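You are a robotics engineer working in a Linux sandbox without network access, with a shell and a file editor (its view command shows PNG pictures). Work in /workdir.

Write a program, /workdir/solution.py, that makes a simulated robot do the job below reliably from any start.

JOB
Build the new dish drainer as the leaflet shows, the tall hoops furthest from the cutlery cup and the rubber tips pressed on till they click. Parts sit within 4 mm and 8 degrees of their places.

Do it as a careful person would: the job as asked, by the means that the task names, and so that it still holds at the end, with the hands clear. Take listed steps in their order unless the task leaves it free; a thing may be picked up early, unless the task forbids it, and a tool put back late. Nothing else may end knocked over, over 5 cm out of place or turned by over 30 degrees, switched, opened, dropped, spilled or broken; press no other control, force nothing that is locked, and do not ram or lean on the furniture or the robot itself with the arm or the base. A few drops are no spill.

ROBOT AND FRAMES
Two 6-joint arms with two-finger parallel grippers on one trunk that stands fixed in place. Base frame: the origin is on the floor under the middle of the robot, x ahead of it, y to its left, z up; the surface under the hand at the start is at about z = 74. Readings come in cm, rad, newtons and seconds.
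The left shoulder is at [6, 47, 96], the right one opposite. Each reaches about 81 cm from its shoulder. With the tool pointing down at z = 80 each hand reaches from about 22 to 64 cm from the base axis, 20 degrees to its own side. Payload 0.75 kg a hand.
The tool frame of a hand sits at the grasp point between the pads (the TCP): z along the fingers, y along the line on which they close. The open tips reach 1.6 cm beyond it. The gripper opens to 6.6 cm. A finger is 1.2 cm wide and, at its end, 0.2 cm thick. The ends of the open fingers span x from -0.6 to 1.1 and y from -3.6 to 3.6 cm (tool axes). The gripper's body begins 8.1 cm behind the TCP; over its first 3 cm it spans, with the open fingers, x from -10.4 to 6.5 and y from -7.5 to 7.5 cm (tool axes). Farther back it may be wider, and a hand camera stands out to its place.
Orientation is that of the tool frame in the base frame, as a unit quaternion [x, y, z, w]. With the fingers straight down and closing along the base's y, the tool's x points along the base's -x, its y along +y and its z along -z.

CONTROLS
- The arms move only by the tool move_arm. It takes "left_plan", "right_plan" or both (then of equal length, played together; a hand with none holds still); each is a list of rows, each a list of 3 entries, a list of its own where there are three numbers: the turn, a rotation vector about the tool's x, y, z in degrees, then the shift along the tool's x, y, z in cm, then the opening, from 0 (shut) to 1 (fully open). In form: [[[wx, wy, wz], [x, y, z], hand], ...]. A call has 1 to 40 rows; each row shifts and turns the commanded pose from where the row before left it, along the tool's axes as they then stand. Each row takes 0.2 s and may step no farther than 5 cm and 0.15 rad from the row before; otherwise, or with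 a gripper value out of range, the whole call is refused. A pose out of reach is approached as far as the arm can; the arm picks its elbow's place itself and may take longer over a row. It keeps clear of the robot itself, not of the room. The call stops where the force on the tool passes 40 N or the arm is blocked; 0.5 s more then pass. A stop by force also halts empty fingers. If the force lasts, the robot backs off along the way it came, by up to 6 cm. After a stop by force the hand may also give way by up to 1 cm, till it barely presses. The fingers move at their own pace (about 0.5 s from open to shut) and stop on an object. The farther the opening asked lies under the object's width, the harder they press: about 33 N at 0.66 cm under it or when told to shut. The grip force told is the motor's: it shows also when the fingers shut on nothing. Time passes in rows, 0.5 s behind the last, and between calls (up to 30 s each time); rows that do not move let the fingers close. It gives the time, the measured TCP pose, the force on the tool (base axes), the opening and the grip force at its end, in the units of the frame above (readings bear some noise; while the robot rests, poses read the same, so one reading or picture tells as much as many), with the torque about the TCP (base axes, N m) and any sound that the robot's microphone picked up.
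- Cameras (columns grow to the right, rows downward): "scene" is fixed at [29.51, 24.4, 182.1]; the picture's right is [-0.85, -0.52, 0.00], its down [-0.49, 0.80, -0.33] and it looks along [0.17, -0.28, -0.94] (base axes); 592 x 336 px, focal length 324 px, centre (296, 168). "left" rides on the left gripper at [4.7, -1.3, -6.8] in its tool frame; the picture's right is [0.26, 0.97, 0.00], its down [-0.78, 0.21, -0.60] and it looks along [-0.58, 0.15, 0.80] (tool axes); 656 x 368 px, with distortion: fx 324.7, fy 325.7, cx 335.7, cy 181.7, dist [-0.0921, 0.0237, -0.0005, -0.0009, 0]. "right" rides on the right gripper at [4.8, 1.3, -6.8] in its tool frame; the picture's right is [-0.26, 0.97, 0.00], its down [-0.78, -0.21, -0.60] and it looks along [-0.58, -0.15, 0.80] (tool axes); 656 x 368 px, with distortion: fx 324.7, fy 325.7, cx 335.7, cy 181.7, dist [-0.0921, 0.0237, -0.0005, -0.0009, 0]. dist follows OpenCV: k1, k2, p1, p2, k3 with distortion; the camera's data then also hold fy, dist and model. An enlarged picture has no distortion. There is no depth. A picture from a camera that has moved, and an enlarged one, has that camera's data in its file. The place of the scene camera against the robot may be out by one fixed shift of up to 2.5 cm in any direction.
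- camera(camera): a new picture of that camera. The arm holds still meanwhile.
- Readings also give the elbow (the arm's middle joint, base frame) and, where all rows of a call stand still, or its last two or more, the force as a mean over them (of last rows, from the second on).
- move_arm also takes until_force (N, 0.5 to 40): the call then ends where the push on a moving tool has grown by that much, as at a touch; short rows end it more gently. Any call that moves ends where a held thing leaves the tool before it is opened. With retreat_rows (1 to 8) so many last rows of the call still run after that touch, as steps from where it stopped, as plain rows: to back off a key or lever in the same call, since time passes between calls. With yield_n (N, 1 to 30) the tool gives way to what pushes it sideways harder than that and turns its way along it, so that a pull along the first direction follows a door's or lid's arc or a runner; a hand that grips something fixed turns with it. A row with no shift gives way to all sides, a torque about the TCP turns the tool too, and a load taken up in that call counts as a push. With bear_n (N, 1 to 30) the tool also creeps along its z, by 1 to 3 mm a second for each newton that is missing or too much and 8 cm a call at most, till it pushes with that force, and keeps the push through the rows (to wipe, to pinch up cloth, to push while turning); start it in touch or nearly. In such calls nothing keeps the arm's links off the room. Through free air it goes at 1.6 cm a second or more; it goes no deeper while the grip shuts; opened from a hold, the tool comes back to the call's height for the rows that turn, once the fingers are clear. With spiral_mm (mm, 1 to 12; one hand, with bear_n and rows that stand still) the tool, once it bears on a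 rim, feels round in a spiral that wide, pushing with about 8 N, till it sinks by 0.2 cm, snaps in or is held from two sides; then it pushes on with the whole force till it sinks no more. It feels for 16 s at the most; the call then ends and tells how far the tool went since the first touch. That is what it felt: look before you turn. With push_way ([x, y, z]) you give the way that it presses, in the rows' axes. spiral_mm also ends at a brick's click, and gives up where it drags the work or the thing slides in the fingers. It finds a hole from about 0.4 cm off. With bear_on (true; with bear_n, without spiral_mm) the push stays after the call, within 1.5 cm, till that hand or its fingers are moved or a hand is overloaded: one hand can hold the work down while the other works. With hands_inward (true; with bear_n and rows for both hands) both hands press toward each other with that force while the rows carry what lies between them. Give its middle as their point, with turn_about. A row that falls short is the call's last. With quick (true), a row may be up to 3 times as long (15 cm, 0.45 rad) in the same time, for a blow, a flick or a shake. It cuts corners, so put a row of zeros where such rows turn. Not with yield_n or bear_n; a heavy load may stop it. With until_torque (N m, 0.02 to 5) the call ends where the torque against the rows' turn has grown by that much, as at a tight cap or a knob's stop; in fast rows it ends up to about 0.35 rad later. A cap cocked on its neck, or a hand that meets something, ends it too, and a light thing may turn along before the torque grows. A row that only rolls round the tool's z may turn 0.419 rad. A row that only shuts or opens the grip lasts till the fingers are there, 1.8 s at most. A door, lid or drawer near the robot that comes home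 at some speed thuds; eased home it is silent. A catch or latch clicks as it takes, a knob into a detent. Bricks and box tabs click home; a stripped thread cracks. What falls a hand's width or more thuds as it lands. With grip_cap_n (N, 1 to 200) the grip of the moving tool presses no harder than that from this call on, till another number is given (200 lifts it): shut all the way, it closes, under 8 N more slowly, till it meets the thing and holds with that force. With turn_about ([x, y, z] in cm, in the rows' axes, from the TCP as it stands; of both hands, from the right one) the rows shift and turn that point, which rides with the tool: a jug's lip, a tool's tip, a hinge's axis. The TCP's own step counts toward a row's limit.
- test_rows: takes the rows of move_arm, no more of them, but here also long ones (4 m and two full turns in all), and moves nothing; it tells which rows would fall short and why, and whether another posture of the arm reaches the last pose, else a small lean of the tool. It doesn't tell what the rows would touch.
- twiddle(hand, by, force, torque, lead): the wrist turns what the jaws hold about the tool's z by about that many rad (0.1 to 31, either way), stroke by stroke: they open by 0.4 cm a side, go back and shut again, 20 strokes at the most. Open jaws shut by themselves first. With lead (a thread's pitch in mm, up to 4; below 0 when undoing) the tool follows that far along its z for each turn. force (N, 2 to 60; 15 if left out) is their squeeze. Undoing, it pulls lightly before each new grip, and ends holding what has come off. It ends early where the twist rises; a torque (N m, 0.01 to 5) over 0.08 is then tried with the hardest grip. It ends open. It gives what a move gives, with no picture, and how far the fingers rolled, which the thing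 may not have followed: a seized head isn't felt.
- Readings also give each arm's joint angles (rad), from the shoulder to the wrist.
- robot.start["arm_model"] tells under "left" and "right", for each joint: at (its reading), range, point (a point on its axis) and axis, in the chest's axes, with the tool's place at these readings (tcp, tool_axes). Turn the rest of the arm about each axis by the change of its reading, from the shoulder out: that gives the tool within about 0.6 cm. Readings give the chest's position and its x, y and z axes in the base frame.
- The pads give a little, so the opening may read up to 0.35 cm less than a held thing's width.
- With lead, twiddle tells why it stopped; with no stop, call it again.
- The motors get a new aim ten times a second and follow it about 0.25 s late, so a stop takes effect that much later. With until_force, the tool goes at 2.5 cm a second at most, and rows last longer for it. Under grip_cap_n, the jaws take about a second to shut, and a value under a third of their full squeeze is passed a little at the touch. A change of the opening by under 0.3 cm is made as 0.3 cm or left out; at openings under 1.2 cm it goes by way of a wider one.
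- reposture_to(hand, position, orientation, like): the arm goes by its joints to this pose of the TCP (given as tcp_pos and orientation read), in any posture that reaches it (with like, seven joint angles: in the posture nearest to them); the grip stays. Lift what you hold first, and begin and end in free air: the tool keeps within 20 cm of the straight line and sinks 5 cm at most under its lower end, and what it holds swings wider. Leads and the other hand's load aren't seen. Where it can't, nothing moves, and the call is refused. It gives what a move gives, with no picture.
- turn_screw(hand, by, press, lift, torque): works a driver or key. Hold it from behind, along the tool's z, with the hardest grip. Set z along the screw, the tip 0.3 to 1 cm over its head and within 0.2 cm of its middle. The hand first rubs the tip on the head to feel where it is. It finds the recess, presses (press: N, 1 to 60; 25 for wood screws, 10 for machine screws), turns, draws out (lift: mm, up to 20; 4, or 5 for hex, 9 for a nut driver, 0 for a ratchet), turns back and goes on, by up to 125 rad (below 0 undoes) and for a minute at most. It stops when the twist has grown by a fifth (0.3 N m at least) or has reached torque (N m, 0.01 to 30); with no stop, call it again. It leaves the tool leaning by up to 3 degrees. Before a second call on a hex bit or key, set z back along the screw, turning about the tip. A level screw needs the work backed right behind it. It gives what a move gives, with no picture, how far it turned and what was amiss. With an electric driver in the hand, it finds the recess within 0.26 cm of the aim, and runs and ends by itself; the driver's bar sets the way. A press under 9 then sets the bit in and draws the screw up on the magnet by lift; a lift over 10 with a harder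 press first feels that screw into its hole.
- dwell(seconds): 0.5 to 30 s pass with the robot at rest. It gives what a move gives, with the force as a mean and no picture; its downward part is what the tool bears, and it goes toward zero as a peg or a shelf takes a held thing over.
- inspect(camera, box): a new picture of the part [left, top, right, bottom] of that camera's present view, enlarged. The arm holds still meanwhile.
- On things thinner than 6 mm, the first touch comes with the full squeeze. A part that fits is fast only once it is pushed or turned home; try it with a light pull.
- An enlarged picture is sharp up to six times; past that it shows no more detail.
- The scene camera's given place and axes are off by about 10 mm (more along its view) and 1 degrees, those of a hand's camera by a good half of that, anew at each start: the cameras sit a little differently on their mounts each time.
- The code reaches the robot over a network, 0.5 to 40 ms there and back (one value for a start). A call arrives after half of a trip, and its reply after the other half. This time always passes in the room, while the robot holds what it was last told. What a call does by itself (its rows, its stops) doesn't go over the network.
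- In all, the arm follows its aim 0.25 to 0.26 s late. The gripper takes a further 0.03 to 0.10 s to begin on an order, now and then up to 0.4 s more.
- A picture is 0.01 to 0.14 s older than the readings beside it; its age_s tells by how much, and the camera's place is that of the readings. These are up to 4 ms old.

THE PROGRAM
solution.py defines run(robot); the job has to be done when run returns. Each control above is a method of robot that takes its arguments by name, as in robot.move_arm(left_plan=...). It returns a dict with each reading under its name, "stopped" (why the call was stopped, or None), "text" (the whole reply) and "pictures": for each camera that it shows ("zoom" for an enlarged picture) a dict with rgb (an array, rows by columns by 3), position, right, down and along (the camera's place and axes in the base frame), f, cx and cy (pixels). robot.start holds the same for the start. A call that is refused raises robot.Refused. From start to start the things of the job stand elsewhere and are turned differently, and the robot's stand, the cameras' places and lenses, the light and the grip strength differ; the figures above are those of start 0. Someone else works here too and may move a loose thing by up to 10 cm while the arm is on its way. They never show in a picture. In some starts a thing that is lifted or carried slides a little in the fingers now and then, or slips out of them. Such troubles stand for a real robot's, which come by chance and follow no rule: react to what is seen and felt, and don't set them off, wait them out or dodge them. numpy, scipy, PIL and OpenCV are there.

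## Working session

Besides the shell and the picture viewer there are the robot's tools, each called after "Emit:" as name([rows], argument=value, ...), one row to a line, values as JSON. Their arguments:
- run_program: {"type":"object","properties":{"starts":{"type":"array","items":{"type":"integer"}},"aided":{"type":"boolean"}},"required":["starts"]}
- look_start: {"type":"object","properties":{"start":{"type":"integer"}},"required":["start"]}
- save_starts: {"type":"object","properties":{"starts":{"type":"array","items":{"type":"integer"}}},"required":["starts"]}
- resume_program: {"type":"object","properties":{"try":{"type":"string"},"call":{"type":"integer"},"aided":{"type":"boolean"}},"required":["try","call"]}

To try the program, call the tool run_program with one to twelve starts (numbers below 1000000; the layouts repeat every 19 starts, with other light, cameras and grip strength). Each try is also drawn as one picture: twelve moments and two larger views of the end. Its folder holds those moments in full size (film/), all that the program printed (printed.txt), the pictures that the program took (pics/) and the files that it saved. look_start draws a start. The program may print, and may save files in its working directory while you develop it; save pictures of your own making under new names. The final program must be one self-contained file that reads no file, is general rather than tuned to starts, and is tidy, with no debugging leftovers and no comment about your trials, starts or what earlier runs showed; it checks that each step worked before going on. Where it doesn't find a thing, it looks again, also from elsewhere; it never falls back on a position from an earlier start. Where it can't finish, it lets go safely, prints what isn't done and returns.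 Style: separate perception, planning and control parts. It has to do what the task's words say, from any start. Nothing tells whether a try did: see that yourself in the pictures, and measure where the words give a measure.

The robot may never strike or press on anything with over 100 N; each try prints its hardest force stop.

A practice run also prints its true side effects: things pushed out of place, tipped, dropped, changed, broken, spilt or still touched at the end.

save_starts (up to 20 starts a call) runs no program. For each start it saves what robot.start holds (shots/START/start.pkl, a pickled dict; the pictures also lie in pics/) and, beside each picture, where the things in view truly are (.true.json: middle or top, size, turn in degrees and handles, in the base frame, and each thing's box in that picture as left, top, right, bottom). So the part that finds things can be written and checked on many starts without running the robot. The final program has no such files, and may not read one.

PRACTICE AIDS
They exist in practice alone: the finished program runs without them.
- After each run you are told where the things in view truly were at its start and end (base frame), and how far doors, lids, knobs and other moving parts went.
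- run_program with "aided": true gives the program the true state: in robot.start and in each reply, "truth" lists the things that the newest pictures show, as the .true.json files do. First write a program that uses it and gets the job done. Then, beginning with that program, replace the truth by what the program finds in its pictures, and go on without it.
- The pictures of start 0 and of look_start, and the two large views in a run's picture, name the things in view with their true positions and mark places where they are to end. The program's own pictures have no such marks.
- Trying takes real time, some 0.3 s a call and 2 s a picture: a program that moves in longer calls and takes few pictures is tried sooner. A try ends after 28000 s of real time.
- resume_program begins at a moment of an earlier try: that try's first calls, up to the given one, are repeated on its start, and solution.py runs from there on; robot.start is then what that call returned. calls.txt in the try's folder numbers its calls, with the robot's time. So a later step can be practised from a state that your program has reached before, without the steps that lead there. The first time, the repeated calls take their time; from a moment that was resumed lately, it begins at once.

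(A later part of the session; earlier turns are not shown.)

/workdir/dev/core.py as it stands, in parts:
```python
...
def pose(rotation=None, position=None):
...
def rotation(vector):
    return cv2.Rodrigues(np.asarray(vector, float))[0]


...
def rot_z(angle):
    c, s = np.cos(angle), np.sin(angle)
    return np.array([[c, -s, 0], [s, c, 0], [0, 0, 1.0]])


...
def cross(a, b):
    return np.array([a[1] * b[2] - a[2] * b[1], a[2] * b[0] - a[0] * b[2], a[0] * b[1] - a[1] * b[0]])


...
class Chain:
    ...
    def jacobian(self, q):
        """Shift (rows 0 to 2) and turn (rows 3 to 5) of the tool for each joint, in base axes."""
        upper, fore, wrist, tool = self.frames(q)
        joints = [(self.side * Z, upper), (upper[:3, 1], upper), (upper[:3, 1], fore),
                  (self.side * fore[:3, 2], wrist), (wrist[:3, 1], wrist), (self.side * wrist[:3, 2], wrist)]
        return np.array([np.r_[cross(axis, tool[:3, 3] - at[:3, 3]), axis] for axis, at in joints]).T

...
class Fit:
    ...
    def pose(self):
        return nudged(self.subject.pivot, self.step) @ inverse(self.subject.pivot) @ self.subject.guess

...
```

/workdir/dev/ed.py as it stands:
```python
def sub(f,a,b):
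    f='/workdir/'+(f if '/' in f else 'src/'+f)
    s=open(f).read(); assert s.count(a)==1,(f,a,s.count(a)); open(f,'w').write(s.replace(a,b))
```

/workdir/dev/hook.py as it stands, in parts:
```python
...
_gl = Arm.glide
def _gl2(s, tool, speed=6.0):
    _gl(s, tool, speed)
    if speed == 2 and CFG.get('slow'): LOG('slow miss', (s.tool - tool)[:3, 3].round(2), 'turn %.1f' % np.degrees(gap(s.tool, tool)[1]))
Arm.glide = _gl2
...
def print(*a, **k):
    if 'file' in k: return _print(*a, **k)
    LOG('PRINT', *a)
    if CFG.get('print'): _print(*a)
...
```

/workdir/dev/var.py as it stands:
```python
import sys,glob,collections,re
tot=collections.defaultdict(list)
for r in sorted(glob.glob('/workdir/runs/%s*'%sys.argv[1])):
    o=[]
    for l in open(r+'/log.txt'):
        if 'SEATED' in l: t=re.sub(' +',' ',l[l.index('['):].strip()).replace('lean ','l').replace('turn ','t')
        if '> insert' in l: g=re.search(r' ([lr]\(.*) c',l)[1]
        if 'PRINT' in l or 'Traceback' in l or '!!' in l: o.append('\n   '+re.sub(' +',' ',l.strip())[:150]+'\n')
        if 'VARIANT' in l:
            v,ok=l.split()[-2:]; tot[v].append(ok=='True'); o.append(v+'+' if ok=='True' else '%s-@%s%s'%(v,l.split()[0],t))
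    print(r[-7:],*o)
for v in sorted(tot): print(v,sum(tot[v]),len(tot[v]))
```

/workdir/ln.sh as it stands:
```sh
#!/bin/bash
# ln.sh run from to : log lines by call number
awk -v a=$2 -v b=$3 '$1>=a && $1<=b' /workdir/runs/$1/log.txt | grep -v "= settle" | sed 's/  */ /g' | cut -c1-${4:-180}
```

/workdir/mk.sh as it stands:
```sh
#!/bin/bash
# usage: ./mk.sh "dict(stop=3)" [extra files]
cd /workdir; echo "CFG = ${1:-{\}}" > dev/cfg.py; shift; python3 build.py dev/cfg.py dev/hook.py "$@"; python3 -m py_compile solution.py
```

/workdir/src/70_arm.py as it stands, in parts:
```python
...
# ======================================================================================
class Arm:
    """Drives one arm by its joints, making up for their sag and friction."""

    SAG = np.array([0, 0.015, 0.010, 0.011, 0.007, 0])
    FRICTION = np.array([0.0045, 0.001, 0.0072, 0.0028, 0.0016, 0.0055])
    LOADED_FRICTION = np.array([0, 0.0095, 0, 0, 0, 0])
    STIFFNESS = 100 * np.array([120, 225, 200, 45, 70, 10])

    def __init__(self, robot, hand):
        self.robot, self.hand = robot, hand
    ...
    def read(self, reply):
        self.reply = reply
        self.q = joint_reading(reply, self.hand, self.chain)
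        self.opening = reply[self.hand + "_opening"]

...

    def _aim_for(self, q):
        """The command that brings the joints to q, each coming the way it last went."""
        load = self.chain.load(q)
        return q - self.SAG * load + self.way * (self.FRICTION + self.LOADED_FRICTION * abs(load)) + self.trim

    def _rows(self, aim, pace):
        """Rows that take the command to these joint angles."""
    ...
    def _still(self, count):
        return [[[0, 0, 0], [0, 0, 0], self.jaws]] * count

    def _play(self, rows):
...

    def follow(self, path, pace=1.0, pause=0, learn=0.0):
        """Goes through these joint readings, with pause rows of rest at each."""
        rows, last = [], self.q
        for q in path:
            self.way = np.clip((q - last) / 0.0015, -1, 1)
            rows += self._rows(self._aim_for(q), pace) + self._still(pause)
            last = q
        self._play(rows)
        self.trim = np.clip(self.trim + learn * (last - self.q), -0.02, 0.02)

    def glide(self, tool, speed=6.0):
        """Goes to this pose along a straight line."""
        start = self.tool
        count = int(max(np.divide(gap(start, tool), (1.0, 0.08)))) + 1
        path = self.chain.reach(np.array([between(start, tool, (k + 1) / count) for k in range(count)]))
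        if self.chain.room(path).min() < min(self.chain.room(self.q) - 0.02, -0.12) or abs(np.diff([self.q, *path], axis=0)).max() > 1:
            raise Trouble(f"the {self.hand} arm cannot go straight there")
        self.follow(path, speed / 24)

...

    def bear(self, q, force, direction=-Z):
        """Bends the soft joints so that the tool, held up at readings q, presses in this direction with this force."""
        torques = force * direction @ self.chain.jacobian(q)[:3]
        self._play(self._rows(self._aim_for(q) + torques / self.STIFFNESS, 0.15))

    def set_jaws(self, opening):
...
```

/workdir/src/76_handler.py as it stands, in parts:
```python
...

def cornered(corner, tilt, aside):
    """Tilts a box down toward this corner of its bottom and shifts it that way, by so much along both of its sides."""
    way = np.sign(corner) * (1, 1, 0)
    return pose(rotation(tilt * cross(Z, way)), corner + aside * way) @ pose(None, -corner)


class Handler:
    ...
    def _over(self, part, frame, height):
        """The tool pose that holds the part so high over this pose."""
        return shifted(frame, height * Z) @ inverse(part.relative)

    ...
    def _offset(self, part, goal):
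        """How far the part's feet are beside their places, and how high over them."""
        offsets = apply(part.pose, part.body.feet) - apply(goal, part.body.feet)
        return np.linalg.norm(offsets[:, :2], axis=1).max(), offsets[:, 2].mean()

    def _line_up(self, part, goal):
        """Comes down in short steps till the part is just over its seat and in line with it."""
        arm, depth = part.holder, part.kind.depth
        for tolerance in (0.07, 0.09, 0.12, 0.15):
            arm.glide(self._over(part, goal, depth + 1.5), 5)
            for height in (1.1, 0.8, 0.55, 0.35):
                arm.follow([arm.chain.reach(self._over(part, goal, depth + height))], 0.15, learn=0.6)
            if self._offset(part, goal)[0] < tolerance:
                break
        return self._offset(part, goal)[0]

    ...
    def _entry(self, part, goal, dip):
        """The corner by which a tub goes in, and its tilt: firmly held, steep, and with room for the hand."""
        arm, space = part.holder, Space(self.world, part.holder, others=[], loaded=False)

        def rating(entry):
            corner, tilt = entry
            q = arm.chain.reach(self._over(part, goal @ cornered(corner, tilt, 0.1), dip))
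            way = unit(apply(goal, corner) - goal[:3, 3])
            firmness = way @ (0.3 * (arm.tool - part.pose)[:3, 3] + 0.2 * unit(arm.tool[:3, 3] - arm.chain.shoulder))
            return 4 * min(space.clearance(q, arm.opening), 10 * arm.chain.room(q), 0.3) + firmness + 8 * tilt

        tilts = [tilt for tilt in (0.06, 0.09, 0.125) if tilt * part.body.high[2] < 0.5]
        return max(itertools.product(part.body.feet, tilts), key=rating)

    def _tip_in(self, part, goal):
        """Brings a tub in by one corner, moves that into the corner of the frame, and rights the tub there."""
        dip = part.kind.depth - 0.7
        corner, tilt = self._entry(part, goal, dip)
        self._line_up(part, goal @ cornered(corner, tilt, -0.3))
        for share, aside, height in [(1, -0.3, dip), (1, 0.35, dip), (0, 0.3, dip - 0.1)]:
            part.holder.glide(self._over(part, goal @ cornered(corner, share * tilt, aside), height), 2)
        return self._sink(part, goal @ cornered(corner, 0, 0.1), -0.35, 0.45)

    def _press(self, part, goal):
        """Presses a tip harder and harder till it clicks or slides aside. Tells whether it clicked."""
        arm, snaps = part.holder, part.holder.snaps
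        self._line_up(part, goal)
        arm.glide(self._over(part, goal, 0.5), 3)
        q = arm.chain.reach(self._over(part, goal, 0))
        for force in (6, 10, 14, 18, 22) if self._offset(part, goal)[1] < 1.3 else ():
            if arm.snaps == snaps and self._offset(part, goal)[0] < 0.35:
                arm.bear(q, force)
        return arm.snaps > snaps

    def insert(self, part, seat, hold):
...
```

```bash
cd /workdir; cat src/30_kinematics.py | sed -n 1,90p; python3 - <<'E'
import pickle,numpy as np,glob
np.set_printoptions(precision=3,suppress=True,linewidth=200)
for r in ['035_start53','034_start30','034_start32']:
    m=pickle.load(open('runs/%s/moves.pkl'%r,'rb'))
    print(r); n=0
    for i,(hand,k,learn,q0,qt,aim,q,way,trim,load,J) in enumerate(m):
        if learn==0.6 and np.linalg.norm((J@(q-qt))[:3])>0.3:
            n+=1
            if n<8: print(i,hand[0],qt,(q-qt)*1000,(J@(q-qt))[:3].round(2),trim*1000)
E
```

```text
# ======================================================================================
# Kinematics
# ======================================================================================
class Chain:
    """One arm's six joints: as the motors read them, and as they truly stand."""

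    # How far the true arm may differ from the told one: joint offsets, shift and tilt of the base,
    # lengths of the upper arm and the forearm, and sag of four joints.
    SPREAD = np.r_[np.radians([2.0, 0.5, 0.5, 5.0, 1.5, 5.0]), [0.35] * 3, [0.008] * 2, [0.1] * 2, [0.005] * 4]

    def __init__(self, hand, start):
        model = start["arm_model"][hand]
        used = [0, 1, 3, 4, 5, 6]
        points = np.array(model["point"])
        upper = points[3] - points[1]
        self.side = SIDE[hand]
        self.shoulder = np.round(np.array(start["chest position"]) + points[1], 1)
        self.upper = np.linalg.norm(upper)
        self.crank = np.arctan2(np.hypot(*upper[:2]), upper[2]) - model["at"][1]
        self.fore = round(np.linalg.norm(points[5] - points[3]), 1)
        self.hand = round(np.linalg.norm(model["tcp"] - points[5]), 1)
        self.limits = np.array(model["range"])[used]
        self.limits[[2, 4], 0] = self.crank + 0.2, 0.2
        self.error = np.zeros(len(self.SPREAD))

    def frames(self, q, longer=(0.0, 0.0)):
        """Upper arm, forearm, wrist and tool frames at these angles; each has its z along the link."""
        s = self.side
        base = rot_z(s * q[0])
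        upper = base @ rot_y(q[1] + self.crank)
        fore = base @ rot_y(q[1] + q[2])
        rolled = fore @ rot_z(s * q[3])
        wrist = rolled @ rot_y(q[4])
        elbow_at = self.shoulder + upper[:, 2] * (self.upper + longer[0])
        wrist_at = elbow_at + fore[:, 2] * (self.fore + longer[1])
        return (pose(upper, self.shoulder), pose(rolled, elbow_at), pose(wrist, wrist_at),
                pose(wrist @ rot_z(s * q[5]), wrist_at + wrist[:, 2] * self.hand))

    def forward(self, q):
        return self.frames(q)[3]

    def solve(self, tools, longer=(0.0, 0.0)):
        """The elbow-up angles that give these tool poses; a pose that is too far gets a stretched arm."""
        upper, fore = self.upper + longer[0], self.fore + longer[1]
        wrist = tools[..., :3, 3] - self.hand * tools[..., :3, 2] - self.shoulder
        reach, height = np.hypot(wrist[..., 0], wrist[..., 1]), wrist[..., 2]
        bend = np.arccos(np.clip((reach ** 2 + height ** 2 - upper ** 2 - fore ** 2) / (2 * upper * fore), -1, 1))
        rise = np.arctan2(reach, height) - np.arctan2(fore * np.sin(bend), upper + fore * np.cos(bend))
        azimuth = np.arctan2(wrist[..., 1], wrist[..., 0])
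        forearm = Rotation.from_euler("ZY", np.c_[np.ravel(azimuth), np.ravel(rise + bend)]).as_matrix()
        m = forearm.reshape(azimuth.shape + (3, 3)).swapaxes(-1, -2) @ tools[..., :3, :3]
        return np.stack([self.side * azimuth, rise - self.crank, bend + self.crank,
                         self.side * np.arctan2(m[..., 1, 2], m[..., 0, 2]), np.arccos(np.clip(m[..., 2, 2], -1, 1)),
                         self.side * np.arctan2(m[..., 2, 1], -m[..., 2, 0])], axis=-1)

    def jacobian(self, q):
        """Shift (rows 0 to 2) and turn (rows 3 to 5) of the tool for each joint, in base axes."""
        upper, fore, wrist, tool = self.frames(q)
        joints = [(self.side * Z, upper), (upper[:3, 1], upper), (upper[:3, 1], fore),
                  (self.side * fore[:3, 2], wrist), (wrist[:3, 1], wrist), (self.side * wrist[:3, 2], wrist)]
        return np.array([np.r_[cross(axis, tool[:3, 3] - at[:3, 3]), axis] for axis, at in joints]).T

    def room(self, q):
        """How far these readings stay from the joints' stops and from stretched postures."""
        return np.minimum(q - self.limits[:, 0], self.limits[:, 1] - q).min(axis=-1)

    def load(self, q):
        """How the arm's weight bears on each joint; about 1 with the links beyond it level."""
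        _, shoulder, elbow, roll, wrist, _ = q.T
        s, c = np.sin(shoulder + elbow), np.cos(shoulder + elbow)
        hand = np.sin(wrist) * np.cos(roll) * c + np.cos(wrist) * s
        return np.array([0 * s, np.sin(shoulder + self.crank) + 0.7 * s + 0.15 * hand, s + 0.2 * hand,
                         -np.sin(wrist) * np.sin(roll) * s, np.cos(wrist) * np.cos(roll) * s + np.sin(wrist) * c, 0 * s]).T

    def _base(self):
        """How the arm's true base stands against the told one."""
        tilt = rot_x(self.error[9]) @ rot_y(self.error[10])
        return pose(tilt, self.shoulder + self.error[6:9] - tilt @ self.shoulder)

    def _sag(self, q):
        return np.array([0, *self.error[13:], 0]) * self.load(q)

    def tool(self, q):
        """The true tool pose at these readings."""
        return self._base() @ self.frames(q + self.error[:6] + self._sag(q), self.error[11:13])[3]

    def reach(self, tools):
        """The readings at which the tool truly has these poses, wherever they leave room."""
        q = self.solve(inverse(self._base()) @ tools, self.error[11:13]) - self.error[:6]
        return wrapped(q - self._sag(q))
035_start53
82 r [ 0.552  1.008  0.872  0.317  0.999 -1.059] [-1.286  5.037 -2.271  0.941  6.526  0.998] [-0.1  -0.11 -0.26] [-0.475 -5.36   3.607  1.358  0.721 -1.42 ]
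86 r [ 0.552  1.005  0.871  0.316  1.002 -1.057] [ -1.178   2.766 -12.613   2.337   6.387   2.899] [0.17 0.08 0.24] [  1.577 -10.61    7.41   -1.239  -3.032   0.889]
87 r [ 0.552  1.008  0.872  0.317  0.999 -1.059] [ -0.808  -0.542 -12.128  -4.591   8.036   4.954] [0.21 0.01 0.39] [  2.284 -12.27   14.978  -2.641  -6.864  -0.85 ]
157 r [ 0.563  0.992  0.886  0.263  0.984 -1.013] [ -0.071   4.892 -16.75   -4.464   7.702  -0.146] [0.22 0.07 0.21] [ 1.602 -7.391 -2.29   0.408  4.312 -0.423]
180 r [ 0.555  1.002  0.871  0.291  1.    -1.028] [-0.086  9.691 -3.659 -4.659  8.33   6.886] [-0.17 -0.17 -0.54] [ 0.271 -3.588  2.563 -0.59   2.431  0.724]
218 r [ 0.551  1.016  0.843  0.286  1.048 -0.989] [-0.577  6.293  3.351  1.978  4.054 -1.264] [-0.24 -0.14 -0.51] [ -0.454 -10.234  10.876   1.108   0.561  -3.579]
219 r [ 0.551  1.02   0.844  0.287  1.043 -0.991] [ -0.595  -0.864 -10.902  -2.225  -1.234  -1.931] [0.32 0.11 0.42] [ -0.108 -14.01    8.865  -0.079  -1.871  -2.821]
034_start30
69 r [ 0.567  0.951  0.94   0.327  0.94  -1.253] [ -0.525  -6.906   2.129  -2.013 -11.305  -6.605] [0.27 0.05 0.42] [-0.988 -2.818  2.918  0.47  -1.267 -3.68 ]
70 r [ 0.567  0.956  0.941  0.328  0.935 -1.256] [-0.453  4.048  0.215 -1.576  9.36   6.38 ] [-0.2  -0.15 -0.32] [-0.673  1.325  1.641  1.678  5.516  0.283]
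80 r [ 0.567  0.956  0.941  0.328  0.935 -1.256] [ 0.178  2.481  3.034  4.671  7.422 -0.647] [-0.28 -0.04 -0.28] [-0.184  2.734 -6.476  0.934  8.615 -0.016]
133 r [ 0.695  1.14   0.543 -0.131  1.191  0.683] [ -0.586  13.433 -16.796   1.556  12.512  -0.956] [-0.05 -0.07 -0.35] [-0.707 -4.962  1.135  0.746 -5.032 -3.698]
138 r [ 0.695  1.14   0.543 -0.131  1.191  0.683] [-0.232  0.669  4.815 -2.568  5.383 -1.357] [-0.13 -0.2  -0.23] [  0.037 -10.722   9.984  -2.907  -6.518  -2.836]
143 r [ 0.695  1.14   0.543 -0.131  1.191  0.683] [  0.126   7.746 -28.267   0.767  19.221  -0.902] [0.1  0.09 0.39] [  0.046 -11.558   3.544  -1.286  -3.24    0.285]
147 r [ 0.695  1.138  0.541 -0.131  1.195  0.682] [ 0.405  0.061 14.528  2.408 -3.17  -0.697] [-0.26 -0.12 -0.5 ] [ -0.304 -10.733  10.427   0.66   -8.304  -3.259]
034_start32
78 r [ 0.738  1.014  0.787 -0.156  1.259  2.318] [-0.039 -0.806 11.166 -2.589 -3.518  0.335] [-0.13 -0.18 -0.28] [ 1.872 -8.988 11.478 -2.84  -1.676  3.027]
80 r [ 0.738  1.005  0.78  -0.156  1.275  2.316] [0.207 2.346 4.709 0.162 3.356 2.075] [-0.18 -0.14 -0.29] [ 1.896 -8.504  4.779 -1.287  0.435  2.826]
81 r [ 0.738  1.008  0.783 -0.156  1.268  2.317] [ -0.085   3.791 -16.754   0.867   8.341  -0.536] [0.15 0.14 0.28] [ 1.771 -9.912  1.953 -1.384 -1.579  1.581]
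83 r [ 0.738  1.014  0.787 -0.156  1.259  2.318] [-0.16   0.142 12.206 -3.786 -3.849  0.507] [-0.13 -0.23 -0.37] [  1.917 -12.717  16.783  -2.84   -8.903   3.002]
118 r [ 0.744  1.02   0.751 -0.16   1.294  2.349] [ 0.093 -2.542 13.496 -2.824 -3.969  0.925] [-0.14 -0.19 -0.25] [ -0.635 -15.151  19.184   0.644  -6.655   0.62 ]
152 r [ 0.661  0.926  0.973  0.043  1.082 -0.93 ] [ 0.229  0.563 10.642 -2.387 -4.787 -6.014] [-0.16 -0.17 -0.35] [  0.288 -10.838  14.059   0.796  -9.01   -1.182]
154 r [ 0.661  0.915  0.969  0.043  1.097 -0.929] [ 0.001 -1.042 -8.469  1.246  2.693  6.124] [0.15 0.14 0.32] [  0.15  -11.176   7.673   2.228  -6.137   2.427]
```

```bash
cd /workdir; python3 - <<'E'
import sys; sys.path.insert(0,'dev')
from ed import sub
sub('70_arm.py','''    def _aim_for(self, q):
        """The command that brings the joints to q, each coming the way it last went."""
        load = self.chain.load(q)
        return q - self.SAG * load + self.way * (self.FRICTION + self.LOADED_FRICTION * abs(load)) + self.trim
''','''    def _aim_for(self, q, force=NO_FORCE):
        """The command that brings the joints to q, each coming the way it last went. If the tool is held up there, the soft
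        joints are bent so that it presses with this force."""
        load = self.chain.load(q)
        bend = force @ self.chain.jacobian(q)[:3] / self.STIFFNESS
        return q - self.SAG * load + self.way * (self.FRICTION + self.LOADED_FRICTION * abs(load)) + self.trim + bend
''')
sub('70_arm.py','''class Arm:
''','''NO_FORCE = np.zeros(3)


class Arm:
''')
sub('70_arm.py','def follow(self, path, pace=1.0, pause=0, learn=0.0):','def follow(self, path, pace=1.0, pause=0, learn=0.0, force=NO_FORCE):')
sub('70_arm.py','rows += self._rows(self._aim_for(q), pace) + self._still(pause)','rows += self._rows(self._aim_for(q, force), pace) + self._still(pause)')
sub('70_arm.py','def glide(self, tool, speed=6.0):','def glide(self, tool, speed=6.0, force=NO_FORCE):')
sub('70_arm.py','self.follow(path, speed / 24)','self.follow(path, speed / 24, force=force)')
sub('70_arm.py','''    def bear(self, q, force, direction=-Z):
        """Bends the soft joints so that the tool, held up at readings q, presses in this direction with this force."""
        torques = force * direction @ self.chain.jacobian(q)[:3]
        self._play(self._rows(self._aim_for(q) + torques / self.STIFFNESS, 0.15))
''','''    def bear(self, q, force, direction=-Z):
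        """Makes the tool, held up at readings q, press in this direction with this force."""
        self._play(self._rows(self._aim_for(q, force * direction), 0.15))
''')
sub('76_handler.py','''def cornered(corner, tilt, aside):
    """Tilts a box down toward this corner of its bottom and shifts it that way, by so much along both of its sides."""
    way = np.sign(corner) * (1, 1, 0)
    return pose(rotation(tilt * cross(Z, way)), corner + aside * way) @ pose(None, -corner)
''','''def cornered(corner, tilt, aside, twist=0.0):
    """Tilts a box down toward this corner of its bottom, shifts it that way, by so much along both of its sides, and twists it."""
    way = np.sign(corner) * (1, 1, 0)
    return pose(rot_z(twist) @ rotation(tilt * cross(Z, way)), corner + aside * way) @ pose(None, -corner)
''')
sub('76_handler.py','for tolerance in (0.07, 0.09, 0.12, 0.15):','for tolerance in (0.07, 0.09, 0.12, 0.15, 0.19, 0.23):')
sub('76_handler.py','(0.06, 0.09, 0.125) if','(0.06, 0.09) if')
s=open('src/76_handler.py').read()
a=s.index('    def _tip_in'); b=s.index('    def _press')
new='''    def _tip_in(self, part, goal):
        """Brings a tub in by one corner, moves that into the corner of the frame, and presses it there while the tub is
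        righted with a wiggle. Tells whether it has gone down."""
        arm, dip = part.holder, part.kind.depth - 0.7
        corner, tilt = self._entry(part, goal, dip)
        self._line_up(part, goal @ cornered(corner, tilt, -0.3))
        for aside in (-0.3, 0.3):
            arm.glide(self._over(part, goal @ cornered(corner, tilt, aside), dip), 2)
        push = goal[:3, :3] @ [*1.5 * np.sign(corner[:2]), -4]
        for share, twist in [(1, 0), (0.4, 0), (0.3, 0.03), (0.2, -0.03), (0, 0)]:
            arm.glide(self._over(part, goal @ cornered(corner, share * tilt, 0.1, twist), 0), 2.4, push)
        return self._offset(part, goal)[1] < 0.55

'''
open('src/76_handler.py','w').write(s[:a]+new+s[b:])
h=open('dev/hook.py').read()
h=h.replace("def _gl2(s, tool, speed=6.0):\n    _gl(s, tool, speed)\n    if speed == 2 and","def _gl2(s, tool, speed=6.0, *a):\n    _gl(s, tool, speed, *a)\n    if speed in (2, 2.4) and")
open('dev/hook.py','w').write(h)
E
./mk.sh "dict(keepsearch=1,keep=.45,slow=1,diag=1)"; python3 -c "import solution"
```

```text
(no output)
```

Emit:
run_program(starts=[67,68,69,70,71,72,73,74])

```text
start 67: the program ran to its end; ended at 2097 s after 1076 calls; force stops 0; side effects: none; picture: runs/036_start67/film.png
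truly, at the start (base frame, cm): drainer deck middle [41.9, -4.9, 75.5], turned -92.0 degrees; tall plate hoop middle [49.8, 39.1, 79.3], turned -93.0 degrees; tall plate hoop middle [34.1, 31.2, 79.3], turned -93.0 degrees; tall plate hoop middle [49.5, 30.5, 79.3], turned -93.0 degrees; tall plate hoop middle [34.5, 39.8, 79.3], turned -93.0 degrees; low saucer hoop middle [49.7, 34.8, 77.6], turned -93.0 degrees; low saucer hoop middle [33.9, 26.9, 77.6], turned -93.0 degrees; low saucer hoop middle [49.3, 26.2, 77.6], turned -93.0 degrees; low saucer hoop middle [34.3, 35.5, 77.6], turned -93.0 degrees; beech drainer handle middle [49.1, 21.9, 77.4], turned -93.0 degrees; beech drainer handle middle [33.7, 22.6, 77.4], turned -93.0 degrees; beech glass post middle [52.1, -28.8, 80.4], turned -90.0 degrees; beech glass post middle [52.1, -34.3, 80.4], turned -90.0 degrees; beech glass post middle [52.1, -39.8, 80.4], turned -90.0 degrees; black cutlery cup middle [39.8, -30.8, 78.4], turned -90.0 degrees; teal cutlery divider middle [45.3, -42.8, 79.3], turned -90.0 degrees
truly, at the end (base frame, cm): drainer deck middle [41.9, -4.9, 75.5], turned -92.0 degrees; tall plate hoop middle [38.1, 0.0, 80.3], turned 88.0 degrees; tall plate hoop middle [38.4, 7.8, 80.3], turned -92.0 degrees; tall plate hoop middle [38.2, 2.6, 80.3], turned -92.0 degrees; tall plate hoop middle [38.2, 4.9, 80.3], turned 88.0 degrees; low saucer hoop middle [37.8, -10.5, 78.6], turned 88.0 degrees; low saucer hoop middle [38.0, -2.8, 78.6], turned 88.0 degrees; low saucer hoop middle [37.8, -7.8, 78.6], turned -92.0 degrees; low saucer hoop middle [37.9, -5.3, 78.6], turned 88.0 degrees; beech drainer handle middle [41.4, -20.7, 78.4], turned -92.0 degrees; beech drainer handle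 middle [42.4, 11.0, 78.4], turned 88.0 degrees; beech glass post middle [50.2, -1.6, 81.4], turned 43.0 degrees; beech glass post middle [50.5, 5.9, 81.4], turned 56.0 degrees; beech glass post middle [50.0, -9.2, 81.4], turned 163.0 degrees; black cutlery cup middle [37.0, -15.7, 79.4], turned -92.0 degrees; teal cutlery divider middle [37.0, -15.7, 80.7], turned -92.0 degrees

start 68: the program ran to its end; ended at 2261 s after 1182 calls; force stops 0; side effects: none; picture: runs/036_start68/film.png
truly, at the start (base frame, cm): drainer deck middle [52.3, 0.6, 75.5], turned -87.0 degrees; tall plate hoop middle [55.4, 41.3, 79.3], turned -89.0 degrees; tall plate hoop middle [40.1, 32.5, 79.3], turned -89.0 degrees; tall plate hoop middle [55.5, 32.7, 79.3], turned -89.0 degrees; tall plate hoop middle [40.0, 41.1, 79.3], turned -89.0 degrees; low saucer hoop middle [55.5, 37.0, 77.6], turned -89.0 degrees; low saucer hoop middle [40.2, 28.2, 77.6], turned -89.0 degrees; low saucer hoop middle [55.6, 28.4, 77.6], turned -89.0 degrees; low saucer hoop middle [40.1, 36.8, 77.6], turned -89.0 degrees; beech drainer handle middle [55.6, 24.1, 77.4], turned -89.0 degrees; beech drainer handle middle [40.2, 23.9, 77.4], turned -89.0 degrees; beech glass post middle [60.7, -23.5, 80.4], turned -90.0 degrees; beech glass post middle [60.7, -29.0, 80.4], turned -90.0 degrees; beech glass post middle [60.7, -34.5, 80.4], turned -90.0 degrees; black cutlery cup middle [48.4, -25.5, 78.4], turned -90.0 degrees; teal cutlery divider middle [53.9, -37.5, 79.3], turned -90.0 degrees
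truly, at the end (base frame, cm): drainer deck middle [52.3, 0.6, 75.5], turned -88.0 degrees; tall plate hoop middle [47.9, 7.7, 80.3], turned -87.0 degrees; tall plate hoop middle [47.9, 10.1, 80.3], turned 92.0 degrees; tall plate hoop middle [48.1, 5.1, 80.3], turned -88.0 degrees; tall plate hoop middle [47.7, 12.9, 80.3], turned 92.0 degrees; low saucer hoop middle [48.6, -5.3, 78.6], turned -88.0 degrees; low saucer hoop middle [48.3, -0.2, 78.6], turned 92.0 degrees; low saucer hoop middle [48.5, -2.7, 78.6], turned -87.0 degrees; low saucer hoop middle [48.2, 2.5, 78.6], turned 93.0 degrees; beech drainer handle middle [53.0, -15.4, 78.4], turned 93.0 degrees; beech drainer handle middle [51.6, 16.4, 78.4], turned 92.0 degrees; beech glass post middle [60.3, 4.5, 81.4], turned -12.0 degrees; beech glass post middle [60.7, -3.1, 81.4], turned -177.0 degrees; beech glass post middle [60.0, 11.9, 81.4], turned -72.0 degrees; black cutlery cup middle [48.3, -10.5, 79.4], turned -88.0 degrees; teal cutlery divider middle [48.3, -10.5, 80.7], turned 92.0 degrees

start 69: the program ran to its end; ended at 2018 s after 1068 calls; force stops 0; side effects: none; picture: runs/036_start69/film.png
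truly, at the start (base frame, cm): drainer deck middle [47.0, -4.0, 75.5], turned -91.0 degrees; tall plate hoop middle [52.1, 39.4, 79.3], turned -95.0 degrees; tall plate hoop middle [36.0, 32.2, 79.3], turned -95.0 degrees; tall plate hoop middle [51.3, 30.8, 79.3], turned -95.0 degrees; tall plate hoop middle [36.8, 40.8, 79.3], turned -95.0 degrees; low saucer hoop middle [51.7, 35.1, 77.6], turned -95.0 degrees; low saucer hoop middle [35.6, 28.0, 77.6], turned -95.0 degrees; low saucer hoop middle [50.9, 26.6, 77.6], turned -95.0 degrees; low saucer hoop middle [36.4, 36.5, 77.6], turned -95.0 degrees; beech drainer handle middle [50.5, 22.3, 77.4], turned -95.0 degrees; beech drainer handle middle [35.2, 23.7, 77.4], turned -95.0 degrees; beech glass post middle [59.1, -29.7, 80.4], turned -95.0 degrees; beech glass post middle [58.7, -35.2, 80.4], turned -95.0 degrees; beech glass post middle [58.2, -40.6, 80.4], turned -95.0 degrees; black cutlery cup middle [46.7, -30.7, 78.4], turned -95.0 degrees; teal cutlery divider middle [51.2, -43.1, 79.3], turned -95.0 degrees
truly, at the end (base frame, cm): drainer deck middle [47.0, -4.0, 75.5], turned -91.0 degrees; tall plate hoop middle [43.1, 0.7, 80.3], turned -91.0 degrees; tall plate hoop middle [43.2, 8.8, 80.3], turned -91.0 degrees; tall plate hoop middle [43.1, 3.3, 80.3], turned -91.0 degrees; tall plate hoop middle [43.2, 5.7, 80.3], turned -91.0 degrees; low saucer hoop middle [42.9, -9.7, 78.6], turned 89.0 degrees; low saucer hoop middle [43.0, -1.9, 78.6], turned 89.0 degrees; low saucer hoop middle [42.9, -7.1, 78.6], turned -91.0 degrees; low saucer hoop middle [43.0, -4.5, 78.6], turned 89.0 degrees; beech drainer handle middle [46.7, -19.9, 78.4], turned -91.0 degrees; beech drainer handle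 middle [47.3, 12.0, 78.4], turned -91.0 degrees; beech glass post middle [55.1, -8.2, 81.4], turned -62.0 degrees; beech glass post middle [55.4, 6.9, 81.4], turned -148.0 degrees; beech glass post middle [55.2, -0.6, 81.4], turned -152.0 degrees; black cutlery cup middle [42.3, -14.9, 79.4], turned 89.0 degrees; teal cutlery divider middle [42.2, -14.8, 80.7], turned -91.0 degrees

start 70: the program ran to its end; ended at 2265 s after 1249 calls; force stops 0; side effects: none; picture: runs/036_start70/film.png
truly, at the start (base frame, cm): drainer deck middle [48.4, 1.8, 75.5], turned -89.0 degrees; tall plate hoop middle [52.3, 44.5, 79.3], turned -89.0 degrees; tall plate hoop middle [37.1, 35.6, 79.3], turned -89.0 degrees; tall plate hoop middle [52.5, 35.9, 79.3], turned -89.0 degrees; tall plate hoop middle [37.0, 44.2, 79.3], turned -89.0 degrees; low saucer hoop middle [52.4, 40.2, 77.6], turned -89.0 degrees; low saucer hoop middle [37.2, 31.3, 77.6], turned -89.0 degrees; low saucer hoop middle [52.6, 31.6, 77.6], turned -89.0 degrees; low saucer hoop middle [37.0, 39.9, 77.6], turned -89.0 degrees; beech drainer handle middle [52.7, 27.3, 77.4], turned -89.0 degrees; beech drainer handle middle [37.3, 27.0, 77.4], turned -89.0 degrees; beech glass post middle [57.0, -23.8, 80.4], turned -94.0 degrees; beech glass post middle [56.6, -29.3, 80.4], turned -94.0 degrees; beech glass post middle [56.3, -34.8, 80.4], turned -94.0 degrees; black cutlery cup middle [44.6, -25.0, 78.4], turned -94.0 degrees; teal cutlery divider middle [49.3, -37.3, 79.3], turned -94.0 degrees
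truly, at the end (base frame, cm): drainer deck middle [48.4, 1.8, 75.5], turned -89.0 degrees; tall plate hoop middle [44.3, 8.8, 80.3], turned 91.0 degrees; tall plate hoop middle [44.2, 11.4, 80.3], turned -89.0 degrees; tall plate hoop middle [44.3, 6.2, 80.3], turned -89.0 degrees; tall plate hoop middle [44.2, 14.0, 80.3], turned 91.0 degrees; low saucer hoop middle [44.5, -1.4, 78.6], turned 91.0 degrees; low saucer hoop middle [44.4, 1.1, 78.6], turned 91.0 degrees; low saucer hoop middle [44.5, -4.0, 78.6], turned -89.0 degrees; low saucer hoop middle [44.3, 3.9, 78.6], turned -89.0 degrees; beech drainer handle middle [48.7, -14.0, 78.4], turned 91.0 degrees; beech drainer handle middle [48.1, 17.8, 78.4], turned -89.0 degrees; beech glass post middle [56.6, -2.0, 81.4], turned -92.0 degrees; beech glass post middle [56.4, 13.0, 81.4], turned -46.0 degrees; beech glass post middle [56.5, 5.5, 81.4], turned -153.0 degrees; black cutlery cup middle [44.0, -9.3, 79.4], turned 91.0 degrees; teal cutlery divider middle [44.0, -9.4, 80.7], turned 91.0 degrees

start 71: the program ran to its end; ended at 2148 s after 1164 calls; force stops 0; side effects: none; picture: runs/036_start71/film.png
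truly, at the start (base frame, cm): drainer deck middle [53.6, -3.8, 75.5], turned -83.0 degrees; tall plate hoop middle [59.8, 38.1, 79.3], turned -89.0 degrees; tall plate hoop middle [44.6, 29.2, 79.3], turned -89.0 degrees; tall plate hoop middle [60.0, 29.5, 79.3], turned -89.0 degrees; tall plate hoop middle [44.4, 37.7, 79.3], turned -89.0 degrees; low saucer hoop middle [59.9, 33.8, 77.6], turned -89.0 degrees; low saucer hoop middle [44.7, 24.9, 77.6], turned -89.0 degrees; low saucer hoop middle [60.1, 25.2, 77.6], turned -89.0 degrees; low saucer hoop middle [44.5, 33.4, 77.6], turned -89.0 degrees; beech drainer handle middle [60.2, 20.9, 77.4], turned -89.0 degrees; beech drainer handle middle [44.8, 20.6, 77.4], turned -89.0 degrees; beech glass post middle [62.1, -28.8, 80.4], turned -90.0 degrees; beech glass post middle [62.1, -34.3, 80.4], turned -90.0 degrees; beech glass post middle [62.1, -39.8, 80.4], turned -90.0 degrees; black cutlery cup middle [49.8, -30.8, 78.4], turned -90.0 degrees; teal cutlery divider middle [55.3, -42.8, 79.3], turned -90.0 degrees
truly, at the end (base frame, cm): drainer deck middle [53.5, -3.8, 75.5], turned -83.0 degrees; tall plate hoop middle [48.7, 2.7, 80.3], turned -83.0 degrees; tall plate hoop middle [48.4, 5.2, 80.3], turned 97.0 degrees; tall plate hoop middle [49.0, 0.3, 80.3], turned -83.0 degrees; tall plate hoop middle [48.0, 8.1, 80.3], turned 97.0 degrees; low saucer hoop middle [50.0, -7.4, 78.6], turned 97.0 degrees; low saucer hoop middle [49.6, -4.8, 78.6], turned 97.0 degrees; low saucer hoop middle [50.2, -10.0, 78.6], turned 97.0 degrees; low saucer hoop middle [49.3, -2.3, 78.6], turned 97.0 degrees; beech drainer handle middle [55.5, -19.7, 78.4], turned 97.0 degrees; beech drainer handle middle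 [51.5, 12.0, 78.4], turned -83.0 degrees; beech glass post middle [61.2, 0.7, 81.4], turned -6.0 degrees; beech glass post middle [62.2, -6.8, 81.4], turned -21.0 degrees; beech glass post middle [60.3, 8.1, 81.4], turned -23.0 degrees; black cutlery cup middle [50.5, -15.3, 79.4], turned 97.0 degrees; teal cutlery divider middle [50.5, -15.2, 80.7], turned -82.0 degrees

start 72: the program ran to its end; ended at 1236 s after 607 calls; force stops 0; side effects: none; picture: runs/036_start72/film.png
truly, at the start (base frame, cm): drainer deck middle [56.6, 1.1, 75.5], turned -91.0 degrees; tall plate hoop middle [61.2, 42.0, 79.3], turned -88.0 degrees; tall plate hoop middle [46.2, 32.8, 79.3], turned -88.0 degrees; tall plate hoop middle [61.6, 33.4, 79.3], turned -88.0 degrees; tall plate hoop middle [45.8, 41.4, 79.3], turned -88.0 degrees; low saucer hoop middle [61.4, 37.7, 77.6], turned -88.0 degrees; low saucer hoop middle [46.3, 28.5, 77.6], turned -88.0 degrees; low saucer hoop middle [61.7, 29.1, 77.6], turned -88.0 degrees; low saucer hoop middle [46.0, 37.1, 77.6], turned -88.0 degrees; beech drainer handle middle [61.9, 24.8, 77.4], turned -88.0 degrees; beech drainer handle middle [46.5, 24.2, 77.4], turned -88.0 degrees; beech glass post middle [69.0, -25.2, 80.4], turned -96.0 degrees; beech glass post middle [68.4, -30.7, 80.4], turned -96.0 degrees; beech glass post middle [67.9, -36.2, 80.4], turned -96.0 degrees; black cutlery cup middle [56.6, -25.9, 78.4], turned -96.0 degrees; teal cutlery divider middle [60.8, -38.4, 79.3], turned -96.0 degrees
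truly, at the end (base frame, cm): drainer deck middle [56.6, 1.1, 75.5], turned -91.0 degrees; tall plate hoop middle [52.8, 8.5, 80.3], turned -91.0 degrees; tall plate hoop middle [52.9, 10.9, 80.3], turned -91.0 degrees; tall plate hoop middle [52.7, 5.8, 80.3], turned -91.0 degrees; tall plate hoop middle [52.9, 13.5, 80.3], turned -91.0 degrees; low saucer hoop middle [52.6, -1.9, 78.6], turned -91.0 degrees; low saucer hoop middle [52.6, 0.7, 78.6], turned -91.0 degrees; low saucer hoop middle [52.5, -4.5, 78.6], turned -91.0 degrees; low saucer hoop middle [52.6, 3.2, 78.6], turned 89.0 degrees; beech drainer handle middle [56.3, -14.7, 78.4], turned 89.0 degrees; beech drainer handle middle [57.0, 17.3, 78.4], turned -91.0 degrees; beech glass post middle [69.0, -25.2, 80.4], turned -96.0 degrees; beech glass post middle [68.4, -30.7, 80.4], turned -96.0 degrees; beech glass post middle [67.9, -36.2, 80.4], turned -96.0 degrees; black cutlery cup middle [56.6, -25.9, 78.4], turned -96.0 degrees; teal cutlery divider middle [60.8, -38.4, 79.3], turned -96.0 degrees

start 73: the program ran to its end; ended at 2214 s after 1167 calls; force stops 0; side effects: none; picture: runs/036_start73/film.png
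truly, at the start (base frame, cm): drainer deck middle [52.2, -9.1, 75.5], turned -96.0 degrees; tall plate hoop middle [58.4, 32.3, 79.3], turned -89.0 degrees; tall plate hoop middle [43.1, 23.5, 79.3], turned -89.0 degrees; tall plate hoop middle [58.5, 23.7, 79.3], turned -89.0 degrees; tall plate hoop middle [43.0, 32.1, 79.3], turned -89.0 degrees; low saucer hoop middle [58.5, 28.0, 77.6], turned -89.0 degrees; low saucer hoop middle [43.2, 19.2, 77.6], turned -89.0 degrees; low saucer hoop middle [58.6, 19.4, 77.6], turned -89.0 degrees; low saucer hoop middle [43.1, 27.8, 77.6], turned -89.0 degrees; beech drainer handle middle [58.6, 15.1, 77.4], turned -89.0 degrees; beech drainer handle middle [43.2, 14.9, 77.4], turned -89.0 degrees; beech glass post middle [64.1, -34.8, 80.4], turned -92.0 degrees; beech glass post middle [63.9, -40.3, 80.4], turned -92.0 degrees; beech glass post middle [63.8, -45.8, 80.4], turned -92.0 degrees; black cutlery cup middle [51.7, -36.5, 78.4], turned -92.0 degrees; teal cutlery divider middle [56.9, -48.6, 79.3], turned -92.0 degrees
truly, at the end (base frame, cm): drainer deck middle [52.2, -9.1, 75.5], turned -96.0 degrees; tall plate hoop middle [49.0, -1.4, 80.3], turned -96.0 degrees; tall plate hoop middle [49.3, 1.2, 80.3], turned -96.0 degrees; tall plate hoop middle [48.7, -4.3, 80.3], turned -96.0 degrees; tall plate hoop middle [49.6, 3.5, 80.3], turned 84.0 degrees; low saucer hoop middle [47.8, -11.8, 78.6], turned 84.0 degrees; low saucer hoop middle [48.2, -9.2, 78.6], turned -96.0 degrees; low saucer hoop middle [47.6, -14.4, 78.6], turned 84.0 degrees; low saucer hoop middle [48.4, -6.6, 78.6], turned 84.0 degrees; beech drainer handle middle [50.5, -25.0, 78.4], turned 84.0 degrees; beech drainer handle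 middle [53.9, 6.8, 78.4], turned -96.0 degrees; beech glass post middle [59.9, -14.0, 81.4], turned -104.0 degrees; beech glass post middle [61.5, 0.9, 81.4], turned -4.0 degrees; beech glass post middle [60.8, -6.5, 81.4], turned -94.0 degrees; black cutlery cup middle [46.5, -19.5, 79.4], turned -96.0 degrees; teal cutlery divider middle [46.5, -19.4, 80.7], turned 84.0 degrees

start 74: the program ran to its end; ended at 2837 s after 1157 calls; force stops 0; side effects: none; picture: runs/036_start74/film.png
truly, at the start (base frame, cm): drainer deck middle [41.4, -8.7, 75.5], turned -93.0 degrees; tall plate hoop middle [49.3, 34.0, 79.3], turned -96.0 degrees; tall plate hoop middle [33.1, 27.2, 79.3], turned -96.0 degrees; tall plate hoop middle [48.4, 25.5, 79.3], turned -96.0 degrees; tall plate hoop middle [34.0, 35.7, 79.3], turned -96.0 degrees; low saucer hoop middle [48.8, 29.7, 77.6], turned -96.0 degrees; low saucer hoop middle [32.6, 22.9, 77.6], turned -96.0 degrees; low saucer hoop middle [47.9, 21.2, 77.6], turned -96.0 degrees; low saucer hoop middle [33.5, 31.5, 77.6], turned -96.0 degrees; beech drainer handle middle [47.4, 16.9, 77.4], turned -96.0 degrees; beech drainer handle middle [32.1, 18.7, 77.4], turned -96.0 degrees; beech glass post middle [51.5, -32.6, 80.4], turned -86.0 degrees; beech glass post middle [51.9, -38.1, 80.4], turned -86.0 degrees; beech glass post middle [52.2, -43.6, 80.4], turned -86.0 degrees; black cutlery cup middle [39.4, -35.4, 78.4], turned -86.0 degrees; teal cutlery divider middle [45.6, -47.0, 79.3], turned -86.0 degrees
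truly, at the end (base frame, cm): drainer deck middle [41.4, -8.8, 75.5], turned -92.0 degrees; tall plate hoop middle [37.6, -4.2, 80.3], turned 88.0 degrees; tall plate hoop middle [37.9, 3.8, 80.3], turned 87.0 degrees; tall plate hoop middle [37.7, -1.1, 80.3], turned -92.0 degrees; tall plate hoop middle [37.8, 1.0, 80.3], turned -92.0 degrees; low saucer hoop middle [37.1, -14.5, 78.6], turned -92.0 degrees; low saucer hoop middle [37.5, -6.6, 78.6], turned 88.0 degrees; low saucer hoop middle [37.2, -11.6, 78.6], turned -92.0 degrees; low saucer hoop middle [37.4, -9.2, 78.6], turned 88.0 degrees; beech drainer handle middle [40.7, -24.8, 78.4], turned -92.0 degrees; beech drainer handle middle [42.1, 7.2, 78.4], turned 88.0 degrees; beech glass post middle [49.7, -5.7, 81.4], turned -92.0 degrees; beech glass post middle [50.0, 1.8, 81.4], turned -109.0 degrees; beech glass post middle [29.9, -12.5, 76.7], turned 129.0 degrees; black cutlery cup middle [39.3, -35.4, 78.4], turned -86.0 degrees; teal cutlery divider middle [45.6, -47.1, 79.3], turned -86.0 degrees
```

```bash
cd /workdir; for r in runs/036_*; do echo "## $r"; grep "PRINT\|Traceback\|!!\|REFUSED" $r/log.txt | grep -v "heard" | sed 's/  */ /g' | cut -c1-170 | head -24; done
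```

```text
## runs/036_start67
 753 1462 PRINT Looking again, as the tip did not go in.
1003 1940 PRINT The sponge dish does not sit right.
1074 2092 PRINT The drainer is built.
## runs/036_start68
 500 969 PRINT Looking again, as the low hoop did not go in.
 731 1373 PRINT Looking again, as the post did not go in.
 981 1881 PRINT Looking again, as the sponge dish is not where it was.
1180 2256 PRINT The drainer is built.
## runs/036_start69
 473 915 PRINT Looking again, as the low hoop did not go in.
 810 1532 PRINT Looking again, as the right arm cannot go straight there.
 934 1764 PRINT Looking again, as the cup is not where it was.
1066 2013 PRINT The drainer is built.
## runs/036_start70
 302 601 PRINT Looking again, as the tall hoop did not go in.
 957 1730 PRINT Looking again, as the tip did not go in.
 999 1808 PRINT Looking again, as the tip did not go in.
1190 2131 PRINT Looking again, as the divider did not go in.
1247 2261 PRINT The drainer is built.
## runs/036_start71
 306 604 PRINT Looking again, as the tall hoop has slid in the fingers.
1162 2142 PRINT The drainer is built.
## runs/036_start72
 533 962 PRINT Looking again, as no way was found to bring the post to its place.
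 540 986 PRINT Looking again, as no way was found to bring the post to its place.
 546 1010 PRINT Looking again, as no way was found to bring the post to its place.
 550 1029 PRINT Looking again, as no way was found to bring the post to its place.
 554 1047 PRINT Looking again, as no way was found to bring the post to its place.
 560 1066 PRINT Looking again, as no way was found to bring the post to its place.
 568 1091 PRINT Looking again, as no way was found to bring the post to its place.
 572 1109 PRINT Looking again, as no way was found to bring the post to its place.
 578 1133 PRINT Looking again, as no way was found to bring the post to its place.
 582 1150 PRINT Looking again, as no way was found to bring the post to its place.
 588 1165 PRINT Looking again, as no way was found to bring the post to its place.
 593 1181 PRINT Looking again, as no way was found to bring the post to its place.
 597 1196 PRINT Looking again, as no way was found to bring the post to its place.
 601 1214 PRINT Looking again, as no way was found to bring the post to its place.
 605 1228 PRINT Gave up: the post would not go in. Not put in: post (3), tip (3), sponge dish (1), cup (1), divider (1)
## runs/036_start73
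1165 2211 PRINT The drainer is built.
## runs/036_start74
 379 721 PRINT Looking again, as the tall hoop has slid in the fingers.
 410 766 PRINT Looking again, as the tall hoop did not go in.
 502 913 PRINT Looking again, as the low hoop did not go in.
 670 1192 PRINT Looking again, as the low hoop did not go in.
1003 1803 PRINT Looking again, as the tip did not go in.
1047 1874 PRINT Looking again, as the tip did not go in.
1051 1882 PRINT Looking again, as the right hand has lost what it held.
1087 2179 PRINT Looking again, as the deck was not found again.
1120 2484 PRINT Looking again, as the deck was not found again.
1153 2800 PRINT Looking again, as the deck was not found again.
1153 2800 PRINT Gave up: one mishap followed another. Not put in: tip (1), sponge dish (1), cup (1), divider (1)
```

```bash
cd /workdir; ./ln.sh 036_start74 965 1100 190 | grep -v "slow\|= park"
```

```text
 966 1744 = measure left -> fit q1.14 n73 v2 d0.055 step [-0.4 -0.1 -0. ] [ 0.01 0.02 -0.13] 079_measure
 966 1744 = at_rest tip[49.90 1.46 86.37 h-108 l0.2] -> 
 966 1744 SEATED post [-0.04 -0.02 0.11] lean 0.3 
 966 1744 SEATED tip [ 0.02 -0. -0.13] lean 0.4 
 966 1744 ==== seat 15 tip real 983
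 966 1744 = choose seat tip -> tip[27.82 -45.44 74.30 h49 l0.2] plan 0.3 r(0.1,0.0,1.4 p10 l0 c0.0) insert r(0.1,0.0,1.4 p10 l0 c0.0) 
 966 1744 > pick tip[27.82 -45.44 74.30 h49 l0.2] r(0.1,0.0,1.4 p10 l0 c0.0)
 970 1750 = glance tip[27.93 -45.44 74.29 h4 l0.3] -> True fit q1.14 n41 v1 d0.056 step [ 0.1 -0.1 0. ] [-0.11 -0.01 -0.01] 080_glance
 974 1754 gripped right 1.47
 975 1756 = choose seat tip -> tip[27.98 -45.40 76.73 h4 l0.2] plan 0.3 r(-0.1,0.0,1.5 p10 l0 c0.0) insert r(-0.1,0.0,1.5 p10 l0 c0.0) 
 975 1756 > insert tip[27.98 -45.40 76.73 h4 l0.2] seat tip r(-0.1,0.0,1.5 p10 l0 c0.0)
 980 1768 = measure left -> fit q1.65 n144 v2 d0.052 step [ 0.3 0.1 -0. ] [ 0.06 0.09 -0.03] 081_measure
 980 1768 = at_rest post[49.24 -13.55 75.35 h-108 l0.5] -> 
 990 1787 = measure left -> fit q0.88 n66 v5 d0.104 step [0.3 0.3 0. ] [0.01 0.01 0. ] 082_measure
 990 1787 = in_hand tip[49.43 -13.32 93.05 h-108 l3.5] -> 
1000 1798 = _line_up tip[49.21 -13.58 87.86 h-108 l0.9] -> 0.07 
1002 1801 bear 6 off [0.36 0.22 0.84] F [2.3, 1.5, 17.5] turn 1.3
1002 1801 = _press tip[49.53 -13.32 87.20 h-108 l1.8] -> False 
1003 1803 !! move_arm None heard: snap 
1003 1803 X insert the tip did not go in 
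1003 1803 PRINT Looking again, as the tip did not go in.
1003 1803 > recover tip[49.12 -13.59 89.46 h-108 l0.6] False
1005 1806 SEATED post [ 0.1 -0.07 -0.05] lean 0.5 
1005 1806 = choose seat tip -> tip[49.11 -13.58 90.53 h-108 l0.6] plan 0.6 r(0.1,-0.3,0.9 p9 l3 c0.0) insert r(0.1,-0.3,0.9 p9 l3 c0.3) 
1005 1806 > insert tip[49.11 -13.58 90.53 h-108 l0.6] seat tip r(0.1,-0.3,0.9 p9 l3 c0.3)
1014 1831 = measure left -> fit q1.00 n306 v4 d0.089 step [ 0.2 -0. 0. ] [0.17 0.04 0.14] 083_measure
1014 1831 = at_rest post[49.23 -13.73 75.49 h-108 l0.6] -> 
1025 1852 = measure left -> fit q0.70 n104 v5 d0.078 step [-0.4 -0.1 -0.1] [-0.07 -0.07 -0.17] 084_measure
1025 1852 = in_hand tip[48.99 -13.88 92.72 h-78 l1.0] -> 
1045 1871 = _line_up tip[49.02 -13.76 88.53 h-78 l0.8] -> 0.09 
1046 1872 = _press tip[49.46 -13.25 88.46 h-78 l2.5] -> False 
1047 1874 X insert the tip did not go in 
1047 1874 PRINT Looking again, as the tip did not go in.
1047 1874 > recover tip[48.81 -14.06 88.98 h-78 l1.0] False
1049 1877 SEATED post [ 0.08 -0.25 0.09] lean 0.6 
1049 1877 = choose seat tip -> tip[48.47 -14.48 89.60 h-78 l2.7] noplan 
1049 1877 > put_away tip[48.47 -14.48 89.60 h-78 l2.7]
1051 1882 X put_away the right hand has lost what it held 
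1051 1882 PRINT Looking again, as the right hand has lost what it held.
1051 1882 > recover tip[24.84 -15.79 78.63 h-78 l2.5] False
1052 1883 > find_anew tip[24.76 -16.04 78.47 h-78 l3.0]
1060 1890 = measure right 0.80 1 -> 
1063 1921 = _deck_anew right -> 
1066 1954 = measure right 0.80 3 -> 
1069 1986 = _deck_anew right -> 
1072 2018 = measure right 0.80 3 -> 
1075 2050 = _deck_anew right -> 
1078 2083 = measure right 0.80 3 -> 
1081 2115 = _deck_anew right -> 
1084 2147 = measure right 0.80 3 -> 
1087 2179 = _deck_anew right -> 
1087 2179 X deck the deck was not found again 
1087 2179 X find_anew the deck was not found again 
1087 2179 X recover the deck was not found again 
1087 2179 PRINT Looking again, as the deck was not found again.
1093 2214 = measure right 0.80 1 -> 
1096 2241 = _deck_anew right -> 
1099 2274 = measure right 0.80 3 -> 
```

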